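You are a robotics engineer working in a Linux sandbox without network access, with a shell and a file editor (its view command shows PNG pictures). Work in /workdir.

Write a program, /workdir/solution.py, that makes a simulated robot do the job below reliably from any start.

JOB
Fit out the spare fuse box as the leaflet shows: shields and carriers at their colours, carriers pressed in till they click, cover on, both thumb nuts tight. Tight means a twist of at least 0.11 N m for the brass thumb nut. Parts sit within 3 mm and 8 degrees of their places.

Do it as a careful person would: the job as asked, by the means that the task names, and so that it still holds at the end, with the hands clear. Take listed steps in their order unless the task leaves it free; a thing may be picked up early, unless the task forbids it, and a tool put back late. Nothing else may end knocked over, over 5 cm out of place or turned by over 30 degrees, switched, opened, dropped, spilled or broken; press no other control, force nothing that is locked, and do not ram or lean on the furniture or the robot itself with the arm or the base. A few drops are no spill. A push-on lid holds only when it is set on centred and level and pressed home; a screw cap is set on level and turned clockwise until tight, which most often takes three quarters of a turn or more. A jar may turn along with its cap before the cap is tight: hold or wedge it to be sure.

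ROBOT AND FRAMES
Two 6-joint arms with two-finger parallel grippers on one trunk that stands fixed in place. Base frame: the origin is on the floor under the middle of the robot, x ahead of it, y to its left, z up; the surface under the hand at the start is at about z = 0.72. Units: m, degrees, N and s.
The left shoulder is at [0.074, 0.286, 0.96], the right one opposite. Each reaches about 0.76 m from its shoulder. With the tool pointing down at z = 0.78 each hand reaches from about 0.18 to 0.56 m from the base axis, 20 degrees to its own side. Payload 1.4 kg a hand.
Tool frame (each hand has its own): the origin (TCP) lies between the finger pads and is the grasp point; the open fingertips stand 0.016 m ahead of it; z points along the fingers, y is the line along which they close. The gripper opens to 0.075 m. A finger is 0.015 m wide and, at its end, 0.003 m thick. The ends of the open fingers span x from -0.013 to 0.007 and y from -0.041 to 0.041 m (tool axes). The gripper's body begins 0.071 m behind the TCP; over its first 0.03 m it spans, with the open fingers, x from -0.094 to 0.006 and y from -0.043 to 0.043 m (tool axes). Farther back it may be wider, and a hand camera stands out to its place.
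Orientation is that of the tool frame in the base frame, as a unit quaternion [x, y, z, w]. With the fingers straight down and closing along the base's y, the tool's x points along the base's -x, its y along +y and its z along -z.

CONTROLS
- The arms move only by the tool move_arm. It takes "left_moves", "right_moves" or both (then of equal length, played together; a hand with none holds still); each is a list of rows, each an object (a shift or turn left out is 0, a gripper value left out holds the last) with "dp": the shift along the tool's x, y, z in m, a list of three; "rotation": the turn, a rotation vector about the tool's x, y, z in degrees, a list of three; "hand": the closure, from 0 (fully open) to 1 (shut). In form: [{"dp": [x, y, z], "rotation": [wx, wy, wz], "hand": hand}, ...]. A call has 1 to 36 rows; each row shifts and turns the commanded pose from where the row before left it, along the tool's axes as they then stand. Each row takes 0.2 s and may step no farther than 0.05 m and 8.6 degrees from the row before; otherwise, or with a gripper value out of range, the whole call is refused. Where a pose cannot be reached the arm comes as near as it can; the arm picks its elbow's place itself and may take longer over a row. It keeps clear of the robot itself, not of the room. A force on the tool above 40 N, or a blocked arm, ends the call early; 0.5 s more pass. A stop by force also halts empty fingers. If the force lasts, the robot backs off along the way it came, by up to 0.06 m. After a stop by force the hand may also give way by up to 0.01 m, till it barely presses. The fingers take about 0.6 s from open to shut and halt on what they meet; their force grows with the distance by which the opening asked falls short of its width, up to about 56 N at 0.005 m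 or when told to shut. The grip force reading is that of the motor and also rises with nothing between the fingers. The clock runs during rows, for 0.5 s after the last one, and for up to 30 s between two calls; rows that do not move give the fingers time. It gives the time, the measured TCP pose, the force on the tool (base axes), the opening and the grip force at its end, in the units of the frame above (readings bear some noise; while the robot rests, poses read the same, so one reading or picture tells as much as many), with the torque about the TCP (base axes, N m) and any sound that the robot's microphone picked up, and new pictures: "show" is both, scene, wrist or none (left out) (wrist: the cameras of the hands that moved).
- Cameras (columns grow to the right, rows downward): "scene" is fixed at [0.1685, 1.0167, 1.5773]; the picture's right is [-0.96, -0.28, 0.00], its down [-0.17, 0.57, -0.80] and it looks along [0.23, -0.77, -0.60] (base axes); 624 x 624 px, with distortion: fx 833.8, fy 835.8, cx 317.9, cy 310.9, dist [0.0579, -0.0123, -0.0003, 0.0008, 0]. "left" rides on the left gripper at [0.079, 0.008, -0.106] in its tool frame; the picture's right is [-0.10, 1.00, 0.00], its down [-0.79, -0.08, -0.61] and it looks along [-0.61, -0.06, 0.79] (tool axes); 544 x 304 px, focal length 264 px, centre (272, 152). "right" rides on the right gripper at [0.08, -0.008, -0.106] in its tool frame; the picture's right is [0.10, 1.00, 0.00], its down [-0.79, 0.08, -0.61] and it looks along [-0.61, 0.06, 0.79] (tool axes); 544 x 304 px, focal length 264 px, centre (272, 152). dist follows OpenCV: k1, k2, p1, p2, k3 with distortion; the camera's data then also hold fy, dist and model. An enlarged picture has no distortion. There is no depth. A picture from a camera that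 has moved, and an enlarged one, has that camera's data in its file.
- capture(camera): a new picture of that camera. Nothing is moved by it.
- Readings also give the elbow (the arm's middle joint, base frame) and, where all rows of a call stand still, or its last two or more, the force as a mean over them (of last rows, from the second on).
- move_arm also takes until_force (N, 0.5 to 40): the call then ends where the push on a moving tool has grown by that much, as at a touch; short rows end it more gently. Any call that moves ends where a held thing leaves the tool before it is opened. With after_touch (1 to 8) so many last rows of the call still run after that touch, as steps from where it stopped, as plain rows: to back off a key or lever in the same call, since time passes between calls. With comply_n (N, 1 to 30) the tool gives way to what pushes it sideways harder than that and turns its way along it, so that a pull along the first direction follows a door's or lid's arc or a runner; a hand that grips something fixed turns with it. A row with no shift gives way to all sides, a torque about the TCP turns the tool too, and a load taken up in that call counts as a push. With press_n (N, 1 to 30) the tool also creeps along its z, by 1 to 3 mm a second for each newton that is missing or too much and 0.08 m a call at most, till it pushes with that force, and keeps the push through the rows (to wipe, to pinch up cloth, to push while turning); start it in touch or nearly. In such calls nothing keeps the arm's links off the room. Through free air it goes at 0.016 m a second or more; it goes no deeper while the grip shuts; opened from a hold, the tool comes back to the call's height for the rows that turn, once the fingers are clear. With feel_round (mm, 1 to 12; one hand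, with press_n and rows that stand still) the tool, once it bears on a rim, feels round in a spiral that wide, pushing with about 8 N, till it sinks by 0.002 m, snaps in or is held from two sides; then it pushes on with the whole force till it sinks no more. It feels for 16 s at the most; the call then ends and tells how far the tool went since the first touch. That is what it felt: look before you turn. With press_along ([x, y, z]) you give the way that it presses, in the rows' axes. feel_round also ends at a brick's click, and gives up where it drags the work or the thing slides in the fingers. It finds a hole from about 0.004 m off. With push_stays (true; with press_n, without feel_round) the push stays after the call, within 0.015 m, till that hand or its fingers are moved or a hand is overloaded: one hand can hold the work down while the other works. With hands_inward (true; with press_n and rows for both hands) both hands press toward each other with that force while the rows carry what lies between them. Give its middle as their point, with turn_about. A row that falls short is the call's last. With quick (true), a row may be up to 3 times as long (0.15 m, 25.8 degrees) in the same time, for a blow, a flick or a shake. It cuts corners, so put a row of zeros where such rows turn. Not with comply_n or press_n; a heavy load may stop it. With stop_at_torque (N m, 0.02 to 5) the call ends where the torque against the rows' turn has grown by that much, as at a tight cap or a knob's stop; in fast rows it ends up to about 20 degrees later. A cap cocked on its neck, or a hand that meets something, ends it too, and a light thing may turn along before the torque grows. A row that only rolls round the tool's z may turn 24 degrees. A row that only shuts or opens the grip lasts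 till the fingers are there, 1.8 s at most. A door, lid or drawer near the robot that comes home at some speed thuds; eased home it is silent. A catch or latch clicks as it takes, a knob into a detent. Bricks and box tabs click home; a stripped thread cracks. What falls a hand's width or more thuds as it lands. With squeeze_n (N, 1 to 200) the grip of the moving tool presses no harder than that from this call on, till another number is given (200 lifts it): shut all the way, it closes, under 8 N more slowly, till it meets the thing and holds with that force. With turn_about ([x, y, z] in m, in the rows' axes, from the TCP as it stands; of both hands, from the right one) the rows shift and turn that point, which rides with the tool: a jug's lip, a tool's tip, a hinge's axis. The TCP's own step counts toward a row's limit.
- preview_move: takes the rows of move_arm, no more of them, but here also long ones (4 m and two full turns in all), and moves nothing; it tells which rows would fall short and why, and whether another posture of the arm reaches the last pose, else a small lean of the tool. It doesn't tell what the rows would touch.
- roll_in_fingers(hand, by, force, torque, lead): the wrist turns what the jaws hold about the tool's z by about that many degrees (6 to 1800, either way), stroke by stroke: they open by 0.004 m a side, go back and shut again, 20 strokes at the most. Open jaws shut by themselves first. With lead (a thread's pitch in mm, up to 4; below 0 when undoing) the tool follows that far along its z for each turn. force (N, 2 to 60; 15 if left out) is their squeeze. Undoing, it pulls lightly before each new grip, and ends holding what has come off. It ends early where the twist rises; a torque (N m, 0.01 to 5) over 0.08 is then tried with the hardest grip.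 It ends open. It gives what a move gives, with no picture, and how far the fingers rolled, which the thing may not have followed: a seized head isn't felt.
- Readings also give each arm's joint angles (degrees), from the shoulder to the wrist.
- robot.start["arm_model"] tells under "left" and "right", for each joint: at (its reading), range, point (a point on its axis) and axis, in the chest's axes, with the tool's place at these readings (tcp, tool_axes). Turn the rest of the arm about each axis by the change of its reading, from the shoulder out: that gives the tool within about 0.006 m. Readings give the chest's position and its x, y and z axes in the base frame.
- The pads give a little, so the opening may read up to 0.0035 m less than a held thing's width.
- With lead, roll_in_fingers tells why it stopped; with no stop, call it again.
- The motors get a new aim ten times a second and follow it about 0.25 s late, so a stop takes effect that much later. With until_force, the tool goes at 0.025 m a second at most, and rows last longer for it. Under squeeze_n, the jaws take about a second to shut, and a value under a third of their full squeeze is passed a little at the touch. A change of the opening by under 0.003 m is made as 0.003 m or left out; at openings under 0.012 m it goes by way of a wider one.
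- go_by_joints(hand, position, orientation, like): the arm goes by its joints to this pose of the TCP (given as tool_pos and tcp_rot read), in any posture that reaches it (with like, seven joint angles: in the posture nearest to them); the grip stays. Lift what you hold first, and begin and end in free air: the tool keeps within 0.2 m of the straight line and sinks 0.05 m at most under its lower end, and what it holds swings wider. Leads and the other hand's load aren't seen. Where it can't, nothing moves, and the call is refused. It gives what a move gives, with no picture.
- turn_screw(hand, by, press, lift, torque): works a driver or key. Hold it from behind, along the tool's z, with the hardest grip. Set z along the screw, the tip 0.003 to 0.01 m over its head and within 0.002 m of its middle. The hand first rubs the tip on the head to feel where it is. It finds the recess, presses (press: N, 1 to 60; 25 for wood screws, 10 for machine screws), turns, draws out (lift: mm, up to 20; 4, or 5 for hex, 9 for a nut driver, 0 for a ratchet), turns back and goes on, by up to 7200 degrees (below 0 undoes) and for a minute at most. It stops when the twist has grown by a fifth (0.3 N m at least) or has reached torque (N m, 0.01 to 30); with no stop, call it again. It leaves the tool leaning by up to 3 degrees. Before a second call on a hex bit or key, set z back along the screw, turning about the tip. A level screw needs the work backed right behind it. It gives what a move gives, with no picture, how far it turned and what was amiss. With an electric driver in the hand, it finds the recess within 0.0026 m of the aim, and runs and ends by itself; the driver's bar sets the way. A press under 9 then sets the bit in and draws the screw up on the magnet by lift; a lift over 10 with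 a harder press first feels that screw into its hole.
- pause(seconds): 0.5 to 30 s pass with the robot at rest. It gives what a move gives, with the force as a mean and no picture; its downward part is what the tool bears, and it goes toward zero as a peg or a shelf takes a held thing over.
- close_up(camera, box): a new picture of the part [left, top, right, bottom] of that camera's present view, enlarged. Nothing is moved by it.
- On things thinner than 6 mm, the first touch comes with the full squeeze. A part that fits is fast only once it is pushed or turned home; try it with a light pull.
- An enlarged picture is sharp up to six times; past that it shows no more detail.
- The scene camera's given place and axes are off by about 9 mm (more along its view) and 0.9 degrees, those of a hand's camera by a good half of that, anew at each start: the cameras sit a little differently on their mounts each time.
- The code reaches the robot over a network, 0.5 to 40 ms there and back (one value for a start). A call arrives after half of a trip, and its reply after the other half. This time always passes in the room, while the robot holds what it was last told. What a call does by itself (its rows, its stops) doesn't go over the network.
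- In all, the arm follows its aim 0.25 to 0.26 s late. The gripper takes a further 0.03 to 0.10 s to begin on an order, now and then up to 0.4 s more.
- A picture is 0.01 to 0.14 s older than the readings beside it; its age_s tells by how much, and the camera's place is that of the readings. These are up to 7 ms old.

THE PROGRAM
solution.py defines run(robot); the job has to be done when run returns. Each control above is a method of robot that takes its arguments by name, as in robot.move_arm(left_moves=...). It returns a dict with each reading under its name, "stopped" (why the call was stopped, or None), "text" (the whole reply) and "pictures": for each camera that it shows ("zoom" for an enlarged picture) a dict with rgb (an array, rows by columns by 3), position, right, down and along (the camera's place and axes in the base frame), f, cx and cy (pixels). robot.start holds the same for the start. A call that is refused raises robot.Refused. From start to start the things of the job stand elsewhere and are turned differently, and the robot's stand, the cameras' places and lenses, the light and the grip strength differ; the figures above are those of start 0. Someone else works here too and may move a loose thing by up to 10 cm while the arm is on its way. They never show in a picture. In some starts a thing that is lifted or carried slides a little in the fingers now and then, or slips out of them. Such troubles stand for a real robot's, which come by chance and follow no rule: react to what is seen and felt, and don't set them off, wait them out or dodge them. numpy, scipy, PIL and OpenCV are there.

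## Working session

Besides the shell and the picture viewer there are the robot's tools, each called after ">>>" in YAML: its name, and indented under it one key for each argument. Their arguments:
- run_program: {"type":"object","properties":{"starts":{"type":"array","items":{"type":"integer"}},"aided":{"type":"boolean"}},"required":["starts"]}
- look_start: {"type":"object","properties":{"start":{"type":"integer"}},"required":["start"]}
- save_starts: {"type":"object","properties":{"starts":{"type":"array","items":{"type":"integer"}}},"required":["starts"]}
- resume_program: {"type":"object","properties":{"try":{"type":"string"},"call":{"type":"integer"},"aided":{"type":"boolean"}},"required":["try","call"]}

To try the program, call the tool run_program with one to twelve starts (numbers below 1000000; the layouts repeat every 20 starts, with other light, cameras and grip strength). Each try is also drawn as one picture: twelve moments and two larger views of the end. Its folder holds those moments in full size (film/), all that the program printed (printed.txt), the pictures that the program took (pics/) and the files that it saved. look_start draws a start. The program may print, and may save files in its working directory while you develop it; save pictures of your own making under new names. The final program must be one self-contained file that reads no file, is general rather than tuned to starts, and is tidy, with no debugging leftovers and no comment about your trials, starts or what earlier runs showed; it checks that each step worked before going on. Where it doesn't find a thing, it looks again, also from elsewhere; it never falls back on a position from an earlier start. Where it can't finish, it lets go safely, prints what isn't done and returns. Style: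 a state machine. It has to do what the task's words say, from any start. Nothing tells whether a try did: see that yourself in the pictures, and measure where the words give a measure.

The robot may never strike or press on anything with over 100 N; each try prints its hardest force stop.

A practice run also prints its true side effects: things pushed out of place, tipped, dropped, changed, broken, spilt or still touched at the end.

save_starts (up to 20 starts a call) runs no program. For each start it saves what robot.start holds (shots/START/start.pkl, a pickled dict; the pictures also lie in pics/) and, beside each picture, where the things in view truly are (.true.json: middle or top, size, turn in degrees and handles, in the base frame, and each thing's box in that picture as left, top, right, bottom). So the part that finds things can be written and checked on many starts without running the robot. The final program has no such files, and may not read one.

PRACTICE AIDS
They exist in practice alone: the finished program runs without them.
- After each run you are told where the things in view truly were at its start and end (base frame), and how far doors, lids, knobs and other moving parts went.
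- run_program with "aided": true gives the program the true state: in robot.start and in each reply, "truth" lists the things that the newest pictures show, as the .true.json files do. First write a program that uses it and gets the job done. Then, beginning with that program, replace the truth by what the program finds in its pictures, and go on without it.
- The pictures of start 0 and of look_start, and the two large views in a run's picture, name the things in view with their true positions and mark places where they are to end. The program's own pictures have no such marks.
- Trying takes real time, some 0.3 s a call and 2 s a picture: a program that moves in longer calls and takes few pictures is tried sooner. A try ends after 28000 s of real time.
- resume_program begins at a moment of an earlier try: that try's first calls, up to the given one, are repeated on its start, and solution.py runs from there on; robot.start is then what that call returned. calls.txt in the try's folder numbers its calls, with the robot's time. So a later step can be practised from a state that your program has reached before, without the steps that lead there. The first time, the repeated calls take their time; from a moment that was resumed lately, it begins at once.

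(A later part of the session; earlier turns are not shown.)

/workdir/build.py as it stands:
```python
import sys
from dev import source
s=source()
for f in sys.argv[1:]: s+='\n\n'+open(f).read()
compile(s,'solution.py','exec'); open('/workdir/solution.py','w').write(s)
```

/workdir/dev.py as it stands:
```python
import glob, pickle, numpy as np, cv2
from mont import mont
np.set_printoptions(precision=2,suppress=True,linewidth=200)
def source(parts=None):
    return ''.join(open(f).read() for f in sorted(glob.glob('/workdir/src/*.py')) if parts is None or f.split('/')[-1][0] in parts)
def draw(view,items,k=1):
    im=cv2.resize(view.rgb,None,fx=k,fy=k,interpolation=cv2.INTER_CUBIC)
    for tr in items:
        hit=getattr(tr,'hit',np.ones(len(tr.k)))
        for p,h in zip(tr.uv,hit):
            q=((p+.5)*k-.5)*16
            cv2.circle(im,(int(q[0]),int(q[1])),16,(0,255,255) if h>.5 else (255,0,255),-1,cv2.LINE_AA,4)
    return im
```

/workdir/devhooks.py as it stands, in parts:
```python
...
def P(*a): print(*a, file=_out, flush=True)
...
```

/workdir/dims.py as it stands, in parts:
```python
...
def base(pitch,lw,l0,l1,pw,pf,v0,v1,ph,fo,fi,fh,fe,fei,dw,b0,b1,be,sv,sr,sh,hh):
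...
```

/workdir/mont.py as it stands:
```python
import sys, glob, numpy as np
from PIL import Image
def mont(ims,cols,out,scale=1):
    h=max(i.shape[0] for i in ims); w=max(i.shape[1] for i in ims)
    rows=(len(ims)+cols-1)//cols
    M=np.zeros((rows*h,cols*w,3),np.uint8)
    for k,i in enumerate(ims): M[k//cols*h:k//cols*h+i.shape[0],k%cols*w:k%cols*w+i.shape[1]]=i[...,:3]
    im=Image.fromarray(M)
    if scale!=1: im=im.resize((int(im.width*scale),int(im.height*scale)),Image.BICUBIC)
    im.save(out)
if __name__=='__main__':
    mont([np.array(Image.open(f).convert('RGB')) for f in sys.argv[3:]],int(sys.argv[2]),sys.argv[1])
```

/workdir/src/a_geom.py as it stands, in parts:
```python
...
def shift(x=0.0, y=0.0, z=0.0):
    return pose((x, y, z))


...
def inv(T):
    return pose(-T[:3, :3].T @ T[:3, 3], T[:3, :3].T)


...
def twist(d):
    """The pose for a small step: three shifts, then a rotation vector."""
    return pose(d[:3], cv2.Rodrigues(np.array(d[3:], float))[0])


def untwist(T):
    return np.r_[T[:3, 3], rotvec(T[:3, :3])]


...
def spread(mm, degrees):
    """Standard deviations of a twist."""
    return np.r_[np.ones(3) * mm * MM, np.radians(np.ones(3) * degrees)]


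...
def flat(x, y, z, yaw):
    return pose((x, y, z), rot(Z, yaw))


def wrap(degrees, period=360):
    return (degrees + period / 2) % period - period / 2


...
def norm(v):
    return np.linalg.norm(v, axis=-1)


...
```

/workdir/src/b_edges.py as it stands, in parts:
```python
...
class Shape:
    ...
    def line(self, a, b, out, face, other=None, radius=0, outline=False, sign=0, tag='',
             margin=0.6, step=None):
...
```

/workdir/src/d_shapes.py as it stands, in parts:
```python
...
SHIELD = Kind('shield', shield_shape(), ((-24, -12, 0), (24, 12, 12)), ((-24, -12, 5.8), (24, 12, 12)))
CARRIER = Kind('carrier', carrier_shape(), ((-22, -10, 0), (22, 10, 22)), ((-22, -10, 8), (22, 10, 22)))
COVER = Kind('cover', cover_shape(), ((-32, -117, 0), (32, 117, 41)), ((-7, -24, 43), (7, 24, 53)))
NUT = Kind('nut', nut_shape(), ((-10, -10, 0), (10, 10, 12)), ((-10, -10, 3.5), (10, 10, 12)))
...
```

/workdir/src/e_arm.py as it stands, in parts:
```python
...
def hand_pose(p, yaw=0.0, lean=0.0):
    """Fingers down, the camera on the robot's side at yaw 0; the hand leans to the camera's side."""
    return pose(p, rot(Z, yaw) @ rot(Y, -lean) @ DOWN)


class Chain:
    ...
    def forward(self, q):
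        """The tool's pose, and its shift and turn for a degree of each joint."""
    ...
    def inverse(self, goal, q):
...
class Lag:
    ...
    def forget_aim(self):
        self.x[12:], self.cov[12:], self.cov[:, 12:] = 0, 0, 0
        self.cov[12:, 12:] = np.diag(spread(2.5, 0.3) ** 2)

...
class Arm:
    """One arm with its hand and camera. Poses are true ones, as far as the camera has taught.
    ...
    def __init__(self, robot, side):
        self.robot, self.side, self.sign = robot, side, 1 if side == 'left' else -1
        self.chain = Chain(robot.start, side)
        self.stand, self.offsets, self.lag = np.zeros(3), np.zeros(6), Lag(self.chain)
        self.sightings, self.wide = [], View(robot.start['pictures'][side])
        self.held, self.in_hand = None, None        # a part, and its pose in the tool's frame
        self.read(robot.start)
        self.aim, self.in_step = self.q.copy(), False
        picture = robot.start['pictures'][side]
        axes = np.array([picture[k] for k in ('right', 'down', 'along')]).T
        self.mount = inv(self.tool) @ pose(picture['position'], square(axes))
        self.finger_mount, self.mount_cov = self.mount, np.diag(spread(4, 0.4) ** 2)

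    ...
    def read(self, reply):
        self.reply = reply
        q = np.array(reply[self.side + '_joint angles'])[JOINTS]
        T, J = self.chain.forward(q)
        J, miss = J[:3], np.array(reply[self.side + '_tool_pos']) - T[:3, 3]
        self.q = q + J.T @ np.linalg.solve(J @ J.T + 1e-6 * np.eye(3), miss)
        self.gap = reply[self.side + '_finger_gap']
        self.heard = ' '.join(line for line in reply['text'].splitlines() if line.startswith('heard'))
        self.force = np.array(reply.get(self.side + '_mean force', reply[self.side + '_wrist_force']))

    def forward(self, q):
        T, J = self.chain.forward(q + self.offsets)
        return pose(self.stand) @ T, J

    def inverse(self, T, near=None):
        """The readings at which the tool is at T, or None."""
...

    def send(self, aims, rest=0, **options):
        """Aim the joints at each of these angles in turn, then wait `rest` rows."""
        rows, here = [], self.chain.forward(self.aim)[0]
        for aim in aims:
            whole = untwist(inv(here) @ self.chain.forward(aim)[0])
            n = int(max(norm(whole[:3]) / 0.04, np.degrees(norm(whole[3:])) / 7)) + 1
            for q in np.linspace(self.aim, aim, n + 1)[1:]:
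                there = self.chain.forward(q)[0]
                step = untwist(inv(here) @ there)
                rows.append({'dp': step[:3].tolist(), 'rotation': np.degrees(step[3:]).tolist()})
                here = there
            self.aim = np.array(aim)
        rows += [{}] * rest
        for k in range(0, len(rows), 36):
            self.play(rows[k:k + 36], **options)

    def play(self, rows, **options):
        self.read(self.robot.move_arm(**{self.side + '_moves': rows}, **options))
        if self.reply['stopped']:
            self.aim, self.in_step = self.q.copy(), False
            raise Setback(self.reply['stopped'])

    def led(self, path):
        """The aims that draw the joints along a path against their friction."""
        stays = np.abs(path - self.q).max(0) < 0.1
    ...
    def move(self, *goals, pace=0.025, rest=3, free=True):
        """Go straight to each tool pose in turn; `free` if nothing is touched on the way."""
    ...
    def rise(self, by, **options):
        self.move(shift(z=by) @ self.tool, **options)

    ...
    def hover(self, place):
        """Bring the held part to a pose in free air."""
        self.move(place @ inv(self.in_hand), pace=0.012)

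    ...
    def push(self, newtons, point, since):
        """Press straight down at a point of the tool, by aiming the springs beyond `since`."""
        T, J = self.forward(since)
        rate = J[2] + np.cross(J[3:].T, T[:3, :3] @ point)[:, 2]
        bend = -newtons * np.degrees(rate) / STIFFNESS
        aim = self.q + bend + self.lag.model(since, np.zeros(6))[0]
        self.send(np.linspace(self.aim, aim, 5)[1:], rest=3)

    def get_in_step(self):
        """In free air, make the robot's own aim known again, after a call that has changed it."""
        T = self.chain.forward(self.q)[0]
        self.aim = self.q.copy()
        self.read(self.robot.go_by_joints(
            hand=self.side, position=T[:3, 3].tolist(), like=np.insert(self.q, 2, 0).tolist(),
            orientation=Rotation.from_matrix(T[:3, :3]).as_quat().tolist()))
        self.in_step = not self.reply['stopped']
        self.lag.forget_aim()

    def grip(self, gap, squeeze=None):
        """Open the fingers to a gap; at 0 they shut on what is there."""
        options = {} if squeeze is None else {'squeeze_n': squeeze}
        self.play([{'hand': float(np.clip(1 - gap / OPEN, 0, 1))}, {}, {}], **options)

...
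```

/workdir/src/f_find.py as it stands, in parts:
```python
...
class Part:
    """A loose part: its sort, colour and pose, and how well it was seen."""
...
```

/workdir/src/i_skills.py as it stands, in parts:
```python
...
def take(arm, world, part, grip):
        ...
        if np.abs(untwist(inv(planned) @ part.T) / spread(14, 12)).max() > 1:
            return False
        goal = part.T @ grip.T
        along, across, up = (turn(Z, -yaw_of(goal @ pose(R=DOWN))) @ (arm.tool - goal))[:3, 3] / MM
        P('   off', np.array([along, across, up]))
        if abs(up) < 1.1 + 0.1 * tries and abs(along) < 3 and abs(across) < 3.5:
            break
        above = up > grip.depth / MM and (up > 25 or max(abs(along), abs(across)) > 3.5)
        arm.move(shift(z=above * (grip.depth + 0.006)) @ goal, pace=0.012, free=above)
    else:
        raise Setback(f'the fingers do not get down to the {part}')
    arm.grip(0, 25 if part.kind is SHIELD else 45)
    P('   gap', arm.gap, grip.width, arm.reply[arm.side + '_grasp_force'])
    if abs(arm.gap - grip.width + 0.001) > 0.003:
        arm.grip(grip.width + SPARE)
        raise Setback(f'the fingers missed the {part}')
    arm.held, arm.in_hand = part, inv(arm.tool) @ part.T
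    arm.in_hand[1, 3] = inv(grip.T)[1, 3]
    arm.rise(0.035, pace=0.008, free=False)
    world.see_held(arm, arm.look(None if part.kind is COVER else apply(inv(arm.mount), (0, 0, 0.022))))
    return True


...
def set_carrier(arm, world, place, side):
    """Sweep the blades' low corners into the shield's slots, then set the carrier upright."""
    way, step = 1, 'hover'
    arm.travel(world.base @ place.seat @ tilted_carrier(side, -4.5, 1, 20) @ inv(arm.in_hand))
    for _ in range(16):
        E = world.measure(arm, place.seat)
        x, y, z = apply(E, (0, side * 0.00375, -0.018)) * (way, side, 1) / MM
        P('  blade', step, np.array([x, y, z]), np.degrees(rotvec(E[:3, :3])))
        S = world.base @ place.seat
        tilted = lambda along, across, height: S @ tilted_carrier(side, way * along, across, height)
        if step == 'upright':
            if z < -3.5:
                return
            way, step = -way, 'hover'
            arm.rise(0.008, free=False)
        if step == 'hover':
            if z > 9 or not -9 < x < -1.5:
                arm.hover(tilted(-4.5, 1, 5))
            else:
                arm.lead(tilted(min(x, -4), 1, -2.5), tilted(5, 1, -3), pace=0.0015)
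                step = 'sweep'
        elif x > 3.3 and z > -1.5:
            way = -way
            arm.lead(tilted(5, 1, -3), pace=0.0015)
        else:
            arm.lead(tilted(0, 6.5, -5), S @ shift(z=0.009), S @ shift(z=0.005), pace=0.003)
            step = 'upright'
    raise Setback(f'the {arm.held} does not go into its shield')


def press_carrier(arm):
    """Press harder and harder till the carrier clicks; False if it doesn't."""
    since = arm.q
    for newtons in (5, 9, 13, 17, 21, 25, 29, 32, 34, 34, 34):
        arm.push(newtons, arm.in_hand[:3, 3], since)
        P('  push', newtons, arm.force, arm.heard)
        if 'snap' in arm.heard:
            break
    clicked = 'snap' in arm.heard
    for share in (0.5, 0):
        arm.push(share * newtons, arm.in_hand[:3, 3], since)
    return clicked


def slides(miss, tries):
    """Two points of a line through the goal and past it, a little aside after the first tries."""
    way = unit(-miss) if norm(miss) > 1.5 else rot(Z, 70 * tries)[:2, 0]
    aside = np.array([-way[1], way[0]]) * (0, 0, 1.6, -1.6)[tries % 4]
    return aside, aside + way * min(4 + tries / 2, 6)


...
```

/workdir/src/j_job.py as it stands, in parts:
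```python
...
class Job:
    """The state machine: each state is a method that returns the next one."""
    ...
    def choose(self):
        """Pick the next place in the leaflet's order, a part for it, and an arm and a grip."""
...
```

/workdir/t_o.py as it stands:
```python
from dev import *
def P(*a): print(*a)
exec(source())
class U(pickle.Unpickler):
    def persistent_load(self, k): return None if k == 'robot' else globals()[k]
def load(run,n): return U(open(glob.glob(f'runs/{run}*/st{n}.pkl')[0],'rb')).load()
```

```bash
cd /workdir && awk '/@ call 430/{f=1} f' runs/024_start0/log.txt | grep -v -e push -e '^#' | head -42 | cut -c1-130; cat > t1.py <<'E'
from t_o import *
M=pickle.load(open('runs/024_start0/mov.pkl','rb'))
for m in M[24:44]:
    d=m['path'][-1]-m['q0']; e=m['q']-m['path'][-1]
    print(m['k'].get('free',True),'d',d,'err',e,'mm',(m['J']@e)[:3]*1000, 'lag',m['aim']-m['q'])
E
python3 t1.py
```

```text
@ call 430
== white carrier -> white carrier in way 2 right 0.2 0 10 -1
   see white carrier 0.78 [ 2.2   0.65 -1.93 -0.59 -0.25 -0.24]
   off [-8.35  2.87 55.88]
   see white carrier 0.78 [-0.76  1.51  0.27  0.    1.89  0.17]
   off [-5.83  0.44 22.17]
   see white carrier 0.78 [0.23 0.17 0.14 0.05 0.36 0.15]
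   off [-4.26  0.12 22.58]
   see white carrier 0.79 [-0.04  0.78  0.06 -0.08 -0.15  0.  ]
   off [-2.    1.01 21.98]
   see white carrier 0.75 [ 0.17 -0.01 -0.6  -0.09 -0.29 -0.08]
   off [-3.65  0.77  0.16]
   see white carrier 0.77 [ 0.26 -0.24  0.25 -0.12 -0.12 -0.12]
   off [-0.32  1.68  0.95]
   gap 0.0192 0.02 44.3
   held 0.86 [ 0.01  0.03  0.28  0.38 -0.18  0.37]
   held 0.84 [ 0.43  0.02 -0.8  -0.09  0.44 -0.11]
   base 0.81 1 589 [-1.06 -0.44 -2.17  0.02  0.32 -0.13]
  blade hover [-6.37 -5.35 18.68] [11.7   0.57 -0.02]
   held 0.83 [ 0.05 -0.02  0.05 -0.04 -0.34 -0.04]
   base 0.81 1 648 [ 1.29 -2.33  0.04 -0.15 -0.07 -0.23]
  blade hover [-7.43 -4.08  2.11] [11.86 -0.09  0.15]
   held 0.83 [-0.14 -0.09  0.13 -0.2   0.12  0.04]
   base 0.82 1 524 [ 0.32  0.06 -0.34  0.02  0.02  0.08]
  blade sweep [ 2.47 -2.14 -0.82] [11.83  0.21  0.14]
   held 0.79 [-0.59  0.13  0.59  0.45  0.51  0.19]
   base 0.80 1 593 [-1.69  2.29 -0.11 -0.15 -0.13  0.25]
  blade upright [-0.6   2.54 -5.33] [ 0.7   0.71 -0.57]
   base 0.81 1 609 [ 0.93 -0.34  2.08  0.19  0.01 -0.03]
  sits white carrier 0.82 0.81 [ 0.46  1.01 -0.01  0.04  0.07 -1.16] [-1.26  1.49  1.68  1.46  0.08 -1.02]
@ call 469
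== white carrier -> white carrier in way 1 right 1.3 0 10 1
   see white carrier 0.80 [-2.49 -2.01  1.69 -0.93  1.5   0.01]
   off [-2.65  1.88 46.45]
   see white carrier 0.78 [ 0.07  1.57 -0.07 -0.3   0.05  0.32]
   off [ 0.97 -0.05 23.2 ]
   see white carrier 0.76 [ 0.35  0.24 -0.34 -0.32 -0.84 -0.17]
   off [-4.92  0.21 -0.55]
   see white carrier 0.75 [ 0.53  0.21  0.91  0.12 -0.19 -0.07]
   off [-3.56  1.36  0.77]
   see white carrier 0.76 [-0.6  -1.56 -0.78  0.19  0.16 -0.26]
   off [-4.17  1.77  0.23]
False d [-0.   -2.95 -3.79  6.74 -0.   -0.  ] err [ 0.04  0.32 -1.09  0.79  0.02 -0.11] mm [1.   0.91 2.09] lag [-0.61 -2.57  0.81 -0.73 -0.33 -0.37]
True d [-39.64 -31.58  54.91 -25.71  -6.78 -42.74] err [ 0.45 -1.87  1.69 -0.03  0.18  0.65] mm [-6.3   3.51  3.86] lag [-1.43  2.5  -0.52 -1.12 -1.22 -1.89]
True d [ 0.01  6.27  0.53 -6.91  0.69  0.03] err [ 0.26 -1.44  1.61 -0.27  0.13  0.17] mm [-5.78  2.08  2.41] lag [-0.86  2.07 -0.46 -0.87  0.26 -0.68]
True d [ 0.09  2.74 -3.84  3.08  0.12  0.  ] err [ 0.1  -1.26  1.28 -0.32  0.29  0.09] mm [-3.9   0.35  2.68] lag [-0.78  2.44 -2.24  0.6   0.06 -0.6 ]
True d [-0.07  1.57 -1.83  0.92 -0.32 -0.2 ] err [ 0.29 -1.    1.05 -0.49  0.11  0.21] mm [-2.09  1.87  1.99] lag [-0.82  2.55 -2.44  0.9  -1.17 -1.47]
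False d [-0.14  3.77  0.23 -3.72 -0.02 -0.07] err [ 0.1  -0.56  1.13 -0.62  0.09  0.07] mm [-3.61  0.89 -0.45] lag [-1.07  2.34 -1.07 -0.23 -0.44 -0.51]
False d [-0.07  0.45 -0.75  0.05 -0.01  0.02] err [ 0.27 -0.33  0.2  -0.02  0.06  0.07] mm [-0.07  1.51  1.19] lag [-0.79  2.11 -1.85 -0.19 -0.42 -0.59]
False d [-0.   -4.98 -2.08  7.06  0.   -0.  ] err [ 0.08 -0.34  0.11  0.39  0.01  0.1 ] mm [-1.43  0.72  1.49] lag [-0.7  -0.4  -1.78  0.15 -0.39 -0.63]
True d [ 31.04  16.91 -30.64   8.8   -5.5   35.94] err [ 0.81  0.7  -0.62  0.32  0.17  0.87] mm [-2.4   6.08 -2.67] lag [-1.01  1.07  1.04 -1.25 -1.26 -0.6 ]
True d [-0.81  0.37  2.82 -3.76 -0.18 -0.75] err [ 0.51  0.42 -0.12 -0.09  0.27  0.45] mm [-1.66  3.18 -2.75] lag [-1.46  1.14  0.72 -0.95 -1.35 -1.66]
False d [-1.38  2.34 -2.98  0.78 -0.48 -1.17] err [ 0.44 -0.11 -0.21  0.36 -0.03  0.28] mm [-1.61  3.47  1.72] lag [-1.56  1.6  -1.11  0.04 -1.05 -1.61]
False d [ 4.26  5.93 -9.41  9.25 10.99  2.24] err [ 0.35 -0.49 -0.8   1.37  0.    0.86] mm [-1.05  3.24  7.15] lag [-0.68  1.92  1.48 -2.45  0.35 -0.69]
False d [-0.   -3.25 -3.47  6.71 -0.   -0.  ] err [-0.07  0.76 -1.91  1.31  0.03 -0.01] mm [2.66 0.63 2.16] lag [-0.67 -2.44  0.71 -0.98 -0.38 -0.6 ]
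True d [-43.91  -7.44  15.01  -9.6   -8.16 -47.01] err [-0.1  -1.16  1.84 -1.06  0.16  0.31] mm [-3.55 -0.01  0.9 ] lag [-1.02  3.01 -1.62  0.2  -1.23 -1.66]
True d [ 0.34  4.24 -1.11 -1.92  1.22 -0.3 ] err [ 0.24 -1.    1.05 -0.96  0.05  0.21] mm [1.08 1.62 3.1 ] lag [-0.57  2.84 -2.72  0.1   0.3  -1.55]
False d [ 0.09  3.03  0.25 -2.39  0.24 -0.25] err [-0.15 -0.61  1.42 -0.49 -0.12  0.24] mm [-4.95  0.72 -0.93] lag [-0.71  2.78 -1.59  0.01  0.46 -1.56]
False d [ 0.23 -0.15  0.12 -1.18  0.26 -0.03] err [ 0.18 -0.86  1.21 -0.35  0.23  0.13] mm [-3.09  1.61  1.65] lag [-0.59  0.07 -1.37 -0.15  0.1  -0.65]
False d [-0.2   0.71 -1.16  0.3  -0.39 -0.07] err [-0.1  -0.54  1.17 -0.26  0.09  0.07] mm [-4.71  0.27 -0.49] lag [-1.04  2.71 -3.24  1.17 -1.17 -0.55]
False d [-0.18  0.78 -1.43  0.49 -0.24 -0.06] err [ 0.12 -0.78  1.43 -0.49  0.12  0.06] mm [-4.16  1.78  0.21] lag [-1.26  2.94 -3.5   1.4  -1.2  -0.55]
False d [-0.14  0.73 -1.33  0.35 -0.08  0.04] err [ 0.12 -0.73  1.33 -0.35  0.18 -0.04] mm [-4.29  1.56  0.31] lag [-1.26  2.9  -3.39  1.25 -0.47 -0.55]
```

```bash
cd /workdir && cat > t1.py <<'E'
from t_o import *
for r in ('022','023','024'):
  M=pickle.load(open(glob.glob(f'runs/{r}*/mov.pkl')[0],'rb'))
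  print(r)
  for m in M[:9 if r=='024' else 99]:
    if not m['k'].get('free',True) or m['side']=='left': continue
    d=m['path'][-1]-m['path'][-2]; e=m['q']-m['path'][-1]
    print(m['side'][0],np.sign(d).astype(int),'err',e,'lag',m['aim']-m['q'], m['aim'][2].round(0))
for r,n in (('021',242),('022',280),('022',317),('023',353),('024',430),('024',469)):
    j=load(r,n); x=j.right.lag.x; print(n,x[:6],x[6:12],x[12:]/spread(1,1))
E
python3 t1.py; grep -c . runs/024_start0/calls.txt; sed -n 355,372p runs/024_start0/calls.txt | cut -c1-100
```

```text
022
r [ 1  1  1 -1  1  1] err [-0.21 -0.21  0.05  0.25  0.27 -0.05] lag [ 0.39  1.03  0.61 -0.96 -0.83  0.45] 129.0
r [ 1  1  1 -1  1  1] err [-0.26  0.    0.19 -0.25 -0.09 -0.31] lag [ 0.55  0.98  0.42 -0.64  0.82  0.76] 132.0
r [-1  1  1 -1 -1 -1] err [ 0.33  0.72 -0.57  0.63  0.14 -0.01] lag [ 0.09  0.78  1.1  -1.35  0.64  0.59] 76.0
r [-1  1  1 -1 -1  1] err [-0.02  0.06  0.05  0.15  0.15  0.2 ] lag [-0.16  1.12  0.79 -1.18 -0.69  0.41] 78.0
r [ 1  1  1 -1  1  1] err [-0.04 -0.44  0.68 -0.97  0.11  0.05] lag [-0.16  1.4   0.   -0.07 -0.72 -0.81] 100.0
r [ 1  1  1 -1  1  1] err [ 0.16 -0.2   0.24  0.01  0.17 -0.01] lag [-0.07  1.3   0.18 -0.7   0.56  0.54] 101.0
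r [-1  1  1 -1 -1 -1] err [ 0.54  0.27  0.09  0.21 -0.15  0.2 ] lag [-0.12  1.02  0.48 -0.96 -0.48  0.35] 76.0
r [-1  1  1 -1  1  1] err [ 0.2  -0.07  0.15 -0.1  -0.13 -0.02] lag [-0.38  1.27  0.39 -0.73  0.81 -0.09] 77.0
r [0 0 0 0 0 0] err [ 0.07 -0.57  0.    0.08  0.26  0.05] lag [-0.39  1.48 -1.46  0.51 -0.86 -0.84] 91.0
023
r [ 1  1  1 -1  1  1] err [ 0.14 -0.19 -0.44  0.38  0.04  0.12] lag [-0.48  1.06  0.73 -1.12 -0.67 -0.9 ] 126.0
r [-1  1  1 -1 -1 -1] err [ 0.26 -0.26 -0.04  0.08  0.17  0.2 ] lag [-0.22  1.2   0.44 -0.95 -0.8  -0.97] 127.0
r [-1  1  1 -1 -1 -1] err [ 0.39  0.41 -0.17  0.12  0.11 -0.04] lag [-0.05  0.88  0.77 -1.04 -0.72  0.57] 84.0
r [-1  1  1 -1  1  1] err [ 0.11  0.36 -0.62  0.47  0.17  0.11] lag [-0.41  0.8   1.27 -1.42  0.51  0.42] 86.0
r [ 1  1  1 -1  1  1] err [ 0.12 -0.38  0.08 -0.6   0.35  0.32] lag [-0.46  1.45  0.45 -0.41 -0.99 -1.08] 84.0
r [-1  1 -1 -1 -1 -1] err [ 0.1   0.03 -0.43  0.2   0.27  0.31] lag [-0.43  1.17 -0.74 -0.98 -0.9  -1.06] 82.0
024
r [ 1  1  1 -1  1  1] err [ 0.02 -0.07 -0.16 -0.25  0.09  0.11] lag [-0.36  1.14  0.7  -0.76 -0.73 -0.87] 84.0
r [-1  1 -1 -1 -1 -1] err [ 0.16 -0.13 -0.07 -0.13  0.09  0.14] lag [-0.5   1.23 -0.99 -0.78 -0.74 -0.9 ] 81.0
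r [-1  1  1 -1  1 -1] err [ 0.49  0.49 -0.27 -0.09  0.02 -0.03] lag [-0.18  0.61  1.07 -0.85 -0.66  0.55] 73.0
r [-1 -1  1 -1  1  1] err [ 0.04 -0.02 -0.61  0.4   0.22 -0.06] lag [-0.39 -1.86  1.49 -1.31  0.47  0.58] 77.0
242 [-0.03 -0.02 -0.06 -0.04  0.08  0.05] [ 0.   -0.02 -0.38 -0.14  0.01 -0.21] [-0.22 -0.56  0.03 -0.08  0.02 -0.13]
280 [-0.03 -0.03 -0.05 -0.04  0.09  0.06] [ 0.17 -0.29 -0.21 -0.41  0.11 -0.09] [-0.   -0.38  0.33  0.04  0.02 -0.03]
317 [-0.01 -0.03 -0.05 -0.05  0.08  0.06] [ 0.1  -0.19 -0.49 -0.13  0.11 -0.04] [ 0.19 -0.47  0.47  0.05 -0.01  0.01]
353 [-0.   -0.03 -0.04 -0.05  0.09  0.06] [ 0.05 -0.34 -0.15 -0.38  0.12 -0.04] [ 0.26 -0.39  0.26  0.09 -0.    0.02]
430 [ 0.04  0.03 -0.04 -0.05  0.13  0.16] [-0.48 -0.64  0.48 -0.54 -0.15 -0.38] [ 0.13 -0.42  0.65  0.15  0.03  0.02]
469 [0.06 0.13 0.07 0.01 0.13 0.18] [-0.64  0.07 -0.47 -0.22 -0.06 -0.45] [-0.14 -0.39  1.02  0.3   0.03  0.09]
535
355 489.4 s move_arm
356 489.5 s close_up
357 491.4 s move_arm
358 491.4 s close_up
359 493.1 s move_arm
360 493.2 s close_up
361 494.7 s move_arm
362 497.0 s move_arm
363 497.0 s close_up
364 501.6 s move_arm
365 501.6 s capture
366 501.6 s close_up
367 503.4 s move_arm
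368 503.4 s capture
369 503.4 s close_up
370 509.3 s move_arm
371 509.3 s capture
372 509.3 s close_up
```

```bash
cd /workdir && cat > t1.py <<'E'
from t_o import *
M=pickle.load(open(glob.glob(f'runs/024*/mov.pkl')[0],'rb'))
for i,m in enumerate(M[2:26]):
    d=m['path'][-1]-m['path'][max(-4,-len(m['path']))]; e=m['q']-m['path'][-1]
    print(i+2,'F' if m['k'].get('free',True) else '-',len(m['path']),d.round(1),'lag',m['aim']-m['q'], m['q'].round(0))
E
python3 t1.py; awk '/@ call 353/{f=1} /@ call 430/{f=0} f' runs/024_start0/log.txt | grep push
```

```text
2 - 2 [-0.1  1.3  0.3 -1.3 -0.  -0.1] lag [-0.45  1.14  0.66 -0.59 -0.09 -0.72] [-5. 49. 83. 42. 88. -4.]
3 - 5 [-0.  -2.1 -1.5  3.5 -0.  -0. ] lag [-0.33 -1.7  -1.    0.58 -0.07 -0.22] [-5. 46. 81. 47. 88. -3.]
4 F 15 [ 2.6  4.8  0.5 -5.8 -0.7  3.1] lag [-0.18  0.61  1.07 -0.85 -0.66  0.55] [28. 49. 72. 47. 82. 34.]
5 F 2 [-0.1 -0.   1.8 -2.3  0.3  0.2] lag [-0.39 -1.86  1.49 -1.31  0.47  0.58] [28. 49. 75. 43. 83. 35.]
6 - 23 [-0.2  0.5 -0.9  0.4 -0.  -0.2] lag [-0.83  0.8   0.19 -1.14 -0.44 -0.85] [28. 51. 74. 42. 83. 34.]
7 - 37 [ 0.2  0.7 -0.4 -0.1  0.4  0.1] lag [-0.04  1.58  3.21 -3.47  1.52  0.37] [32. 58. 60. 55. 93. 37.]
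8 - 1 [0. 0. 0. 0. 0. 0.] lag [ 0.02 -2.33  0.36 -0.4   0.16 -0.  ] [32. 57. 58. 57. 93. 37.]
9 F 7 [-1.9 -2.7  6.3 -6.3 -3.9 -0.9] lag [-0.74 -2.71  2.33 -1.88 -1.05 -0.98] [28. 51. 73. 43. 84. 35.]
10 - 21 [ 0.2 -0.4  0.9 -0.4  0.   0.2] lag [-0.05 -2.05  1.93 -0.57  0.62  0.5 ] [28. 49. 78. 38. 83. 35.]
11 - 33 [ 0.2  0.7 -0.4 -0.1  0.4  0.1] lag [ 0.13  1.7   2.7  -2.81  1.    0.18] [32. 57. 61. 54. 93. 37.]
12 - 1 [0. 0. 0. 0. 0. 0.] lag [-0.09 -2.69  1.3  -0.78  0.09 -0.08] [32. 57. 58. 57. 93. 37.]
13 - 77 [-0.2  0.5 -0.9  0.4 -0.  -0.1] lag [-1.18  1.25 -0.33 -0.19 -0.32 -1.37] [29. 51. 75. 41. 83. 35.]
14 - 35 [ 0.2  0.7 -0.4 -0.1  0.4  0.1] lag [-0.27  1.8   2.67 -2.74  1.3  -0.24] [32. 57. 61. 54. 93. 37.]
15 - 1 [0. 0. 0. 0. 0. 0.] lag [-0.36 -2.67  0.8  -0.75 -0.03 -0.18] [33. 57. 59. 56. 93. 37.]
16 F 7 [-2.  -2.6  6.2 -6.2 -4.  -1.2] lag [-1.19 -2.14  1.26 -1.05 -1.32 -1.59] [29. 50. 75. 41. 84. 35.]
17 F 1 [0. 0. 0. 0. 0. 0.] lag [-1.04 -0.85 -0.22  0.06 -1.04 -1.36] [28. 50. 74. 42. 83. 35.]
18 - 17 [ 0.2 -0.4  0.9 -0.4  0.   0.2] lag [-0.14 -1.9   1.88 -0.85  0.39 -0.05] [28. 49. 78. 39. 83. 35.]
19 - 33 [ 0.2  0.7 -0.4 -0.1  0.4  0.1] lag [-0.42  2.34  1.62 -1.96  0.49 -0.2 ] [33. 56. 62. 53. 94. 37.]
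20 - 1 [0. 0. 0. 0. 0. 0.] lag [-0.37 -2.32  0.03 -0.53 -0.14 -0.42] [33. 56. 61. 55. 94. 37.]
21 F 7 [-1.7 -2.8  6.5 -6.2 -4.4 -1. ] lag [-1.34 -2.21  1.44 -1.17 -1.3  -1.4 ] [29. 49. 78. 40. 84. 35.]
22 - 24 [-0.2  0.5 -0.9  0.4 -0.  -0.1] lag [-1.46  1.58 -1.25  0.24 -0.85 -1.57] [28. 50. 76. 40. 83. 35.]
23 - 33 [ 0.2  0.7 -0.4 -0.1  0.4  0.1] lag [-0.41  1.64  1.62 -2.48  0.6  -0.36] [32. 57. 62. 54. 93. 37.]
24 - 4 [-0.  -2.1 -3.   5.1 -0.  -0. ] lag [-0.61 -2.57  0.81 -0.73 -0.33 -0.37] [32. 55. 59. 59. 93. 37.]
25 F 13 [-9.1 -1.1  4.3 -3.6 -1.6 -9.7] lag [-1.43  2.5  -0.52 -1.12 -1.22 -1.89] [ -7.  22. 115.  33.  87.  -5.]
  push 5 [-0.96 -0.62  2.51] 
  push 9 [1.   0.34 5.09] 
  push 13 [1.4  0.3  7.35] 
  push 17 [ 0.78 -0.37 12.6 ] 
  push 21 [ 0.34 -0.65 16.89] heard: snap
```

```bash
cd /workdir && cat > x3.py <<'E'
def run(robot):
    a=Arm(robot,'right'); a.get_in_step()
    A=a.inverse(hand_pose((0.36,-0.1,0.86),0,10)); B=A+np.array([-4,-4,4,4,4,-4.])
    def probe(t):
        a.send([B],2); a.send([A],5); P(t,'lag',A-a.q, [l for l in a.reply['text'].splitlines() if not l.startswith(('left','right','chest','time'))])
    probe('0'); probe('0')
    rng=np.random.default_rng(0)
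    for k in range(2):
        path=A+np.cumsum(rng.normal(0,.15,(144,6)),0); a.send(path,2); probe('small rows')
    for k in range(2):
        path=A+np.cumsum(rng.normal(0,.02,(144,6)),0); a.send(path,2); probe('tiny rows')
    for k in range(2):
        path=A+np.outer(np.arange(144)/144,[3,4,-8,8,5,3]); a.send(path,2); probe('slow line')
    path=A+rng.normal(0,2,(40,6)); a.send(path,2); probe('big rows')
    for k in range(20): a.send([A+rng.normal(0,1,6)],1)
    probe('calls')
    for k in range(6): a.grip(0.03+0.02*(k%2))
    probe('grips')
    a.grip(0,25); probe('shut')
    a.get_in_step(); probe('resync')
    a.get_in_step(); probe('resync')
    a.move(hand_pose((0.33,-0.15,0.745),0,10)); a.move(hand_pose((0.33,-0.15,0.728),0,10),free=False,pace=.004); P(a.force)
    probe('touch')
    a.move(hand_pose((0.33,-0.15,0.745),0,10)); a.move(hand_pose((0.33,-0.15,0.728),0,10),free=False,pace=.004); q=a.q
    for F in (5,12,20,10,0): a.push(F,np.zeros(3),q); P(a.force)
    a.rise(0.05,free=False); probe('push')
    a.get_in_step(); probe('resync')
E
python3 build.py devhooks.py x3.py
```

```text
(no output)
```

>>> run_program:
  starts: [0]
  aided: true

```text
start 0: the program ran to its end; ended at 314 s after 107 calls; force stops 0; side effects: none; picture: runs/025_start0/film.png
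truly, at the start (base frame, m): six-way fuse base middle [0.458, -0.039, 0.755], turned -93.0 degrees; green fuse shield middle [0.462, 0.261, 0.73], turned -15.0 degrees; red fuse shield middle [0.384, 0.347, 0.73], turned -89.0 degrees; yellow fuse shield middle [0.473, 0.208, 0.73], turned -89.0 degrees; blue fuse shield middle [0.387, 0.207, 0.73], turned -89.0 degrees; white fuse shield middle [0.47, 0.348, 0.73], turned -89.0 degrees; white fuse shield middle [0.385, 0.277, 0.73], turned -89.0 degrees; fuse cover middle [0.565, 0.28, 0.75], turned -89.0 degrees; green fuse carrier middle [0.396, -0.405, 0.745], turned -90.0 degrees; red fuse carrier middle [0.482, -0.265, 0.745], turned -90.0 degrees; yellow fuse carrier middle [0.396, -0.265, 0.745], turned -90.0 degrees; blue fuse carrier middle [0.482, -0.335, 0.745], turned -90.0 degrees; white fuse carrier middle [0.396, -0.335, 0.745], turned -90.0 degrees; white fuse carrier middle [0.482, -0.405, 0.745], turned -90.0 degrees; brass thumb nut middle [0.539, -0.269, 0.73], turned -51.0 degrees; brass thumb nut middle [0.568, -0.375, 0.73], turned -90.0 degrees
truly, at the end (base frame, m): six-way fuse base middle [0.458, -0.039, 0.755], turned -93.0 degrees; green fuse shield middle [0.462, 0.261, 0.73], turned -15.0 degrees; red fuse shield middle [0.384, 0.347, 0.73], turned -89.0 degrees; yellow fuse shield middle [0.473, 0.208, 0.73], turned -89.0 degrees; blue fuse shield middle [0.387, 0.207, 0.73], turned -89.0 degrees; white fuse shield middle [0.47, 0.348, 0.73], turned -89.0 degrees; white fuse shield middle [0.385, 0.277, 0.73], turned -89.0 degrees; fuse cover middle [0.565, 0.28, 0.75], turned -89.0 degrees; red fuse carrier middle [0.482, -0.265, 0.745], turned -90.0 degrees; yellow fuse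 carrier middle [0.396, -0.265, 0.745], turned -90.0 degrees; blue fuse carrier middle [0.482, -0.335, 0.745], turned -90.0 degrees; white fuse carrier middle [0.396, -0.335, 0.745], turned -90.0 degrees; white fuse carrier middle [0.482, -0.405, 0.745], turned -90.0 degrees; brass thumb nut middle [0.539, -0.269, 0.73], turned -51.0 degrees; brass thumb nut middle [0.568, -0.375, 0.73], turned -90.0 degrees; fuse carrier tray middle [0.488, -0.335, 0.731], turned -90.0 degrees
```

```bash
cd /workdir && cat runs/025*/log.txt | cut -c1-150
```

```text
0 lag [ 0.22  0.7  -0.53 -0.75 -0.44  0.45] []
0 lag [ 0.39  0.89 -1.   -0.61 -0.57  0.55] []
small rows lag [ 0.22  1.04 -1.08 -0.66 -0.73  0.64] []
small rows lag [ 0.14  0.96 -0.83 -0.91 -0.55  0.65] []
tiny rows lag [ 0.2   1.03 -1.19 -0.53 -0.77  0.55] []
tiny rows lag [ 0.29  1.03 -1.02 -0.49 -0.57  0.75] []
slow line lag [-0.83  1.88 -0.94 -1.44 -0.86 -1.25] []
slow line lag [-2.02  2.61 -1.04 -1.6  -1.17 -2.55] []
big rows lag [-2.14  2.61 -1.02 -1.54 -1.46 -2.95] []
calls lag [-2.27  2.67 -1.19 -1.59 -1.54 -2.66] []
grips lag [-2.21  2.55 -1.02 -1.61 -1.27 -2.95] []
shut lag [-2.18  2.75 -1.14 -1.52 -1.24 -2.95] []
resync lag [ 0.29  0.89 -1.   -0.42 -0.47  0.65] []
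resync lag [ 0.1   1.06 -1.23 -0.31 -0.83  0.54] []
[-1.12 -0.86  8.51]
touch lag [ 0.19  0.88 -0.71 -0.91 -0.57  0.45] []
[-0.31  0.32  6.91]
[-0.03 -0.03  8.79]
[-0.26  0.24 16.06]
[-0.99 -0.02 12.35]
[-0.09  0.24  3.77]
push lag [ 0.37  1.03 -1.14 -0.61 -0.56  0.65] []
resync lag [ 0.32  0.78 -0.62 -0.82 -0.58  0.46] []
```

```bash
cd /workdir && cat > t1.py <<'E'
from t_o import *
j=load('021',242); c=j.right.chain; a=j.right; a.offsets*=0; a.stand*=0
A=a.inverse(hand_pose((0.36,-0.1,0.86),0,10))
path=A+np.outer(np.arange(144)/144,[3,4,-8,8,5,3])
Ts=[c.forward(q)[0] for q in path]
st=np.array([untwist(inv(u)@v) for u,v in zip(Ts,Ts[1:])])
np.set_printoptions(precision=4); print(st[[0,70,-1]]/spread(1,1)); np.set_printoptions(precision=2)
for dp in (3,4,5,9):
  for dr in (0,1,2,9):
    T=Ts[0]
    for s in st: T=T@twist(np.r_[s[:3].round(dp),np.radians(np.degrees(s[3:]).round(dr))])
    D=T@inv(Ts[-1]); q=c.inverse(D@Ts[0],A); print(dp,dr,A-q)
for name,f in (('no dp',lambda s:np.r_[0,0,0,s[3:]]),('no rot',lambda s:np.r_[s[:3],0,0,0])):
    T=Ts[0]
    for s in st: T=T@twist(f(s))
    D=T@inv(Ts[-1]); q=c.inverse(D@Ts[0],A); print(name,A-q)
E
python3 t1.py; sed -n 18,24p runs/025*/calls.txt | cut -c1-300
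```

```text
[[-0.0296  0.0636 -0.0521  0.0405  0.005  -0.0023]
 [-0.0252  0.0598 -0.0603  0.0406  0.0027 -0.0034]
 [-0.0212  0.055  -0.0683  0.0406  0.0004 -0.0046]]
3 0 [ 3.16  2.95 -7.05  7.54  5.36  2.77]
3 1 [ 3.16  2.95 -7.05  7.54  5.36  2.77]
3 2 [ 0.98  0.94 -3.53  3.08  0.    0.53]
3 9 [ 1.01  0.57 -3.    2.51  0.15  1.  ]
4 0 [ 0.99  3.23 -3.91  4.12  4.91  0.65]
4 1 [ 0.99  3.23 -3.91  4.12  4.91  0.65]
4 2 [-1.19  0.82 -0.05 -0.49 -0.33 -1.62]
4 9 [-1.15  0.45  0.49 -1.05 -0.17 -1.15]
5 0 [ 2.14  2.61 -4.27  5.1   5.15  1.77]
5 1 [ 2.14  2.61 -4.27  5.1   5.15  1.77]
5 2 [-0.04  0.37 -0.54  0.56 -0.15 -0.48]
5 9 [-0.01 -0.01  0.01 -0.   -0.   -0.01]
9 0 [ 2.15  2.62 -4.27  5.1   5.15  1.78]
9 1 [ 2.15  2.62 -4.27  5.1   5.15  1.78]
9 2 [-0.03  0.38 -0.55  0.57 -0.15 -0.47]
9 9 [0. 0. 0. 0. 0. 0.]
no dp [ 1.01  0.57 -3.    2.51  0.15  1.  ]
no rot [ 2.15  2.62 -4.27  5.1   5.15  1.78]
18 75.8 s move_arm
19 77.7 s move_arm
20 85.5 s move_arm
21 93.2 s move_arm
22 100.9 s move_arm
23 108.6 s move_arm
24 109.5 s move_arm
```

```bash
cd /workdir && python3 - <<'E'
p='src/e_arm.py'; s=open(p).read()
a=s.index('    def send('); b=s.index('    def play(')
s=s[:a]+'''    def send(self, aims, rest=0, **options):
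        """Aim the joints at each of these angles in turn, then wait `rest` rows.

        The robot rounds each row, so what is rounded off is made up for in the next one.
        """
        rows = []
        for aim in aims:
            whole = untwist(inv(self.aimed) @ self.chain.forward(aim)[0])
            n = int(max(norm(whole[:3]) / 0.04, np.degrees(norm(whole[3:])) / 7)) + 1
            for q in np.linspace(self.aim, aim, n + 1)[1:]:
                step = untwist(inv(self.aimed) @ self.chain.forward(q)[0])
                dp, rotation = step[:3].round(4), np.degrees(step[3:]).round(2)
                rows.append({'dp': dp.tolist(), 'rotation': rotation.tolist()})
                self.aimed = self.aimed @ twist(np.r_[dp, np.radians(rotation)])
            self.aim = np.array(aim)
        rows += [{}] * rest
        for k in range(0, len(rows), 36):
            self.play(rows[k:k + 36], **options)

    def lose_step(self):
        """The robot has changed its aim; till it is known again, take it to be where the tool is."""
        self.aim, self.aimed, self.in_step = self.q.copy(), self.chain.forward(self.q)[0], False

'''+s[b:]
s=s.replace('''            self.aim, self.in_step = self.q.copy(), False
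            raise Setback''','''            self.lose_step()
            raise Setback''')
s=s.replace('''        self.aim, self.in_step = self.q.copy(), False
        picture''','''        self.lose_step()
        picture''')
s=s.replace('''        T = self.chain.forward(self.q)[0]
        self.aim = self.q.copy()
        self.read(self.robot.go_by_joints(
            hand=self.side, position=T[:3, 3].tolist(), like=np.insert(self.q, 2, 0).tolist(),
            orientation=Rotation.from_matrix(T[:3, :3]).as_quat().tolist()))
''','''        self.lose_step()
        self.read(self.robot.go_by_joints(
            hand=self.side, position=self.aimed[:3, 3].tolist(), like=np.insert(self.q, 2, 0).tolist(),
            orientation=Rotation.from_matrix(self.aimed[:3, :3]).as_quat().tolist()))
''')
s=s.replace("np.diag(spread(2.5, 0.3) ** 2)","np.diag(spread(0.7, 0.1) ** 2)")
s=s.replace('''        self.heard = ' '.join(line for line in reply['text'].splitlines() if line.startswith('heard'))
''','''        self.clicked |= any(line.startswith('heard') and 'snap' in line for line in reply['text'].splitlines())
''')
s=s.replace('''        self.read(robot.start)
''','''        self.clicked = False
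        self.read(robot.start)
''')
open(p,'w').write(s)
p='src/i_skills.py'; s=open(p).read()
a=s.index('def press_carrier('); b=s.index('def slides(')
s=s[:a]+'''def press_carrier(arm):
    """Press harder and harder till the carrier clicks, then ease off."""
    since = arm.q
    for newtons in (5, 9, 13, 17, 21, 25, 29, 32, 34, 34, 34):
        arm.push(newtons, arm.in_hand[:3, 3], since)
        P('  push', newtons, arm.force, 'snap' * arm.clicked)
        if arm.clicked:
            break
    for share in (0.5, 0):
        arm.push(share * newtons, arm.in_hand[:3, 3], since)


'''+s[b:]
s=s.replace("    arm.held, arm.in_hand = part, inv(arm.tool) @ part.T\n","    arm.held, arm.in_hand, arm.clicked = part, inv(arm.tool) @ part.T, False\n")
s=s.replace("S @ shift(z=0.009), S @ shift(z=0.005), pace","S @ shift(z=0.009), S @ shift(z=0.006), pace")
s=s.replace("pace=0.012, free=above)","pace=0.012)")
open(p,'w').write(s)
E
cat t_plan.py | head -50
```

```text
from dev import *
import json,time,sys
exec(source())
K={'shield':SHIELD,'carrier':CARRIER,'cover':COVER,'nut':NUT}
class R: pass
def load(k):
    r=R(); r.start=pickle.load(open(f'shots/{k}/start.pkl','rb')); arms=[Arm(r,s) for s in('left','right')]
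    t=json.load(open(f'shots/{k}/pics/000_scene.true.json')); t=t if isinstance(t,list) else t['things']
    b=[x for x in t if 'base' in x['name']][0]; base=flat(*b['centre'][:2],.74,b['yaw']+90)@shift(0,.0245); parts=[]
    for x in t:
        kd=K.get(x['name'].split()[-1])
        if kd and x['tilt']<20: parts.append(Part(kd,x['name'].split()[0],flat(*x['centre'][:2],x['foot_top_z'][1]-(kd.hi[2] if kd is not COVER else .053),wrap(x['yaw']+90,180))))
    return arms,base,parts
if __name__=='__main__':
  for k in map(int,sys.argv[1:]):
    arms,base,parts=load(k); out=[]; t0=time.time()
    def go(p,places):
        solids=[s.moved(base) for s in (*BASE_SOLIDS,LEAFLET)]+[q.solid() for q in parts if q is not p and norm(q.T[:2,3]-places[0][:2,3])>.005]
        pl=min((Plan(a,p,places,solids) for a in arms),key=lambda x:x.cost)
        out.append(f'{pl.arm.side[0]}{pl.grip.yaw%180}/{pl.grip.lean}:{pl.cost:.1f}' if pl.cost<99 else '--'); p.T=places[0]; p.done=1
    for kd,z in((SHIELD,0),(CARRIER,.012)):
        for w in (0,5,1,4,2,3):
            c=[p for p in parts if p.kind is kd and p.colour==WAYS[w] and not hasattr(p,'done')]
            if c: go(c[0],[base@shift(0,way_y(w)*MM,z)@turn(Z,a) for a in(0,180)])
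            else: out.append('?')
        out.append('|')
    for p in parts:
        if p.kind is COVER: go(p,[base@shift(z=0)@turn(Z,a) for a in(0,180)])
    for p,s in zip([p for p in parts if p.kind is NUT],(1,-1)): go(p,[base@shift(0,s*STUD*MM,.042)@turn(Z,a) for a in range(0,360,30)])
    print(k,' '.join(out),f'{time.time()-t0:.0f}s')
```

```bash
cd /workdir && cat > t_plan.py <<'E'
from dev import *
import json,time,sys
LOG=[]
def P(*a): LOG.append(a)
exec(source())
K={'shield':SHIELD,'carrier':CARRIER,'cover':COVER,'nut':NUT}
class R: pass
def load(k):
    r=R(); r.start=pickle.load(open(f'shots/{k}/start.pkl','rb')); r.start.setdefault('text',''); job=Job(r)
    t=json.load(open(f'shots/{k}/pics/000_scene.true.json')); t=t if isinstance(t,list) else t['things']
    b=[x for x in t if 'base' in x['name']][0]; job.world.base=flat(*b['centre'][:2],.74,b['yaw']+90)@shift(0,.0245)
    for x in t:
        kd=K.get(x['name'].split()[-1])
        if kd and x['tilt']<20: job.world.parts.append(Part(kd,{'fuse':'cream'}.get(x['name'].split()[0],x['name'].split()[0]),flat(*x['centre'][:2],x['foot_top_z'][1]-(kd.hi[2] if kd is not COVER else .053),wrap(x['yaw']+90,180))))
    return job
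if __name__=='__main__':
  for k in map(int,sys.argv[1:]):
    job=load(k); out=[]; t0=time.time(); last=None
    while True:
        try: st=job.choose()
        except Setback as e: out.append('--'); job.place.done=True; continue
        if st==job.finish: break
        if job.place.kind is not last: out.append('|'); last=job.place.kind
        if st==job.search: out.append('?'); job.place.done=True; continue
        pl=job.plan; out.append(f'{pl.arm.side[0]}{"e" if pl.grip.width>.03 else ""}{pl.grip.lean}:{pl.cost:.0f}'+('>' if job.goal is not job.place else ''))
        pl.part.T=job.world.base@job.goal.seat; pl.part.place=job.goal; job.place.done=job.goal is job.place
    print(k,job.world.base[:2,3],' '.join(out),f'{time.time()-t0:.0f}s')
E
(python3 t_plan.py 0 1 2 3 4 5 6 7 8 9 > o1.txt &  python3 t_plan.py 10 11 12 13 14 15 16 17 18 19 > o2.txt; wait); cat o1.txt o2.txt
```

```text
Still running in the background as job /tmp/bash_jobs.1000/6bfdb6599ed0 (pid 4396).
```

```bash
cd /workdir && kill -- -4396; pkill -f t_plan.py; cat o1.txt o2.txt | cut -c1-250
```

```text
0 [ 0.46 -0.01] | l20:1 l10:1 l10:1 l10:1 l10:1 le20:2 | r28:1 r20:1 r20:1 r10:0 r10:0 r10:1 | le20:1 | r28:1> l0:1 r0:1 30s
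1 [0.48 0.15] | l10:0 l10:0 l10:0 l10:1 l10:0 le10:2 | r35:1> l10:1 l35:3 l28:1 r35:1> l10:0 r35:2 re35:3 | le20:1 | r28:1> l0:1 r28:1> l0:2 86s
2 [0.45 0.04] | l10:1 l10:1 l10:1 l10:1 l10:1 le10:2 | r35:1 r28:1 r20:1 r20:1 r10:0 re10:2 | le20:1 | r28:1> l0:1 r0:1 32s
3 [0.44 0.04] | l10:1 l10:1 l10:1 l10:1 l10:1 le10:2 | r28:1 r28:1 r20:1 r20:1 r10:0 re10:2 | le10:1 | r28:1> l0:1 r0:2 30s
4 [ 0.45 -0.01] | l20:1 l10:0 l10:0 l10:1 l10:0 le10:2 | r28:1 r20:1 r10:0 ? r10:0 r10:1 | le20:1 | r20:1> l0:1 r0:1 28s
5 [0.44 0.04] | l10:1 l10:1 l10:1 l10:1 l10:1 le10:2 | r28:1 r20:1 r20:1 r20:1 r10:0 re10:2 | le20:1 | r28:1> l0:1 r0:2 29s
6 [0.46 0.04] | l10:1 l10:1 l10:1 l10:1 l10:1 le10:2 | r35:1 r28:1 r28:1 ? r20:0 re10:2 | le20:1 | r28:1> l0:1 r0:1 34s
7 [0.5  0.09] | l10:1 l10:1 l10:1 l10:1 l10:1 le10:2 | r35:1> l28:1 r35:1> l20:1 r35:1> l20:1 r35:3 r28:1 re20:2 | le28:2 | r28:1> l0:3 r28:1> l0:5 86s
8 [0.49 0.15] | l10:1 l10:1 l10:1 l10:1 l10:1 le10:2 | r35:3> l10:1 l35:3 l28:1 r35:3> l10:0 le35:3 re35:3 | le20:1 | r35:2> l0:1 r35:2> l0:2 102s
9 [0.44 0.08] | l10:1 l10:1 l10:1 l10:1 l10:1 le10:2 | r35:2 r35:2 r28:1 r20:1 r20:1 r20:2 | le20:1 | r20:1> l0:1 r0:2 35s
```

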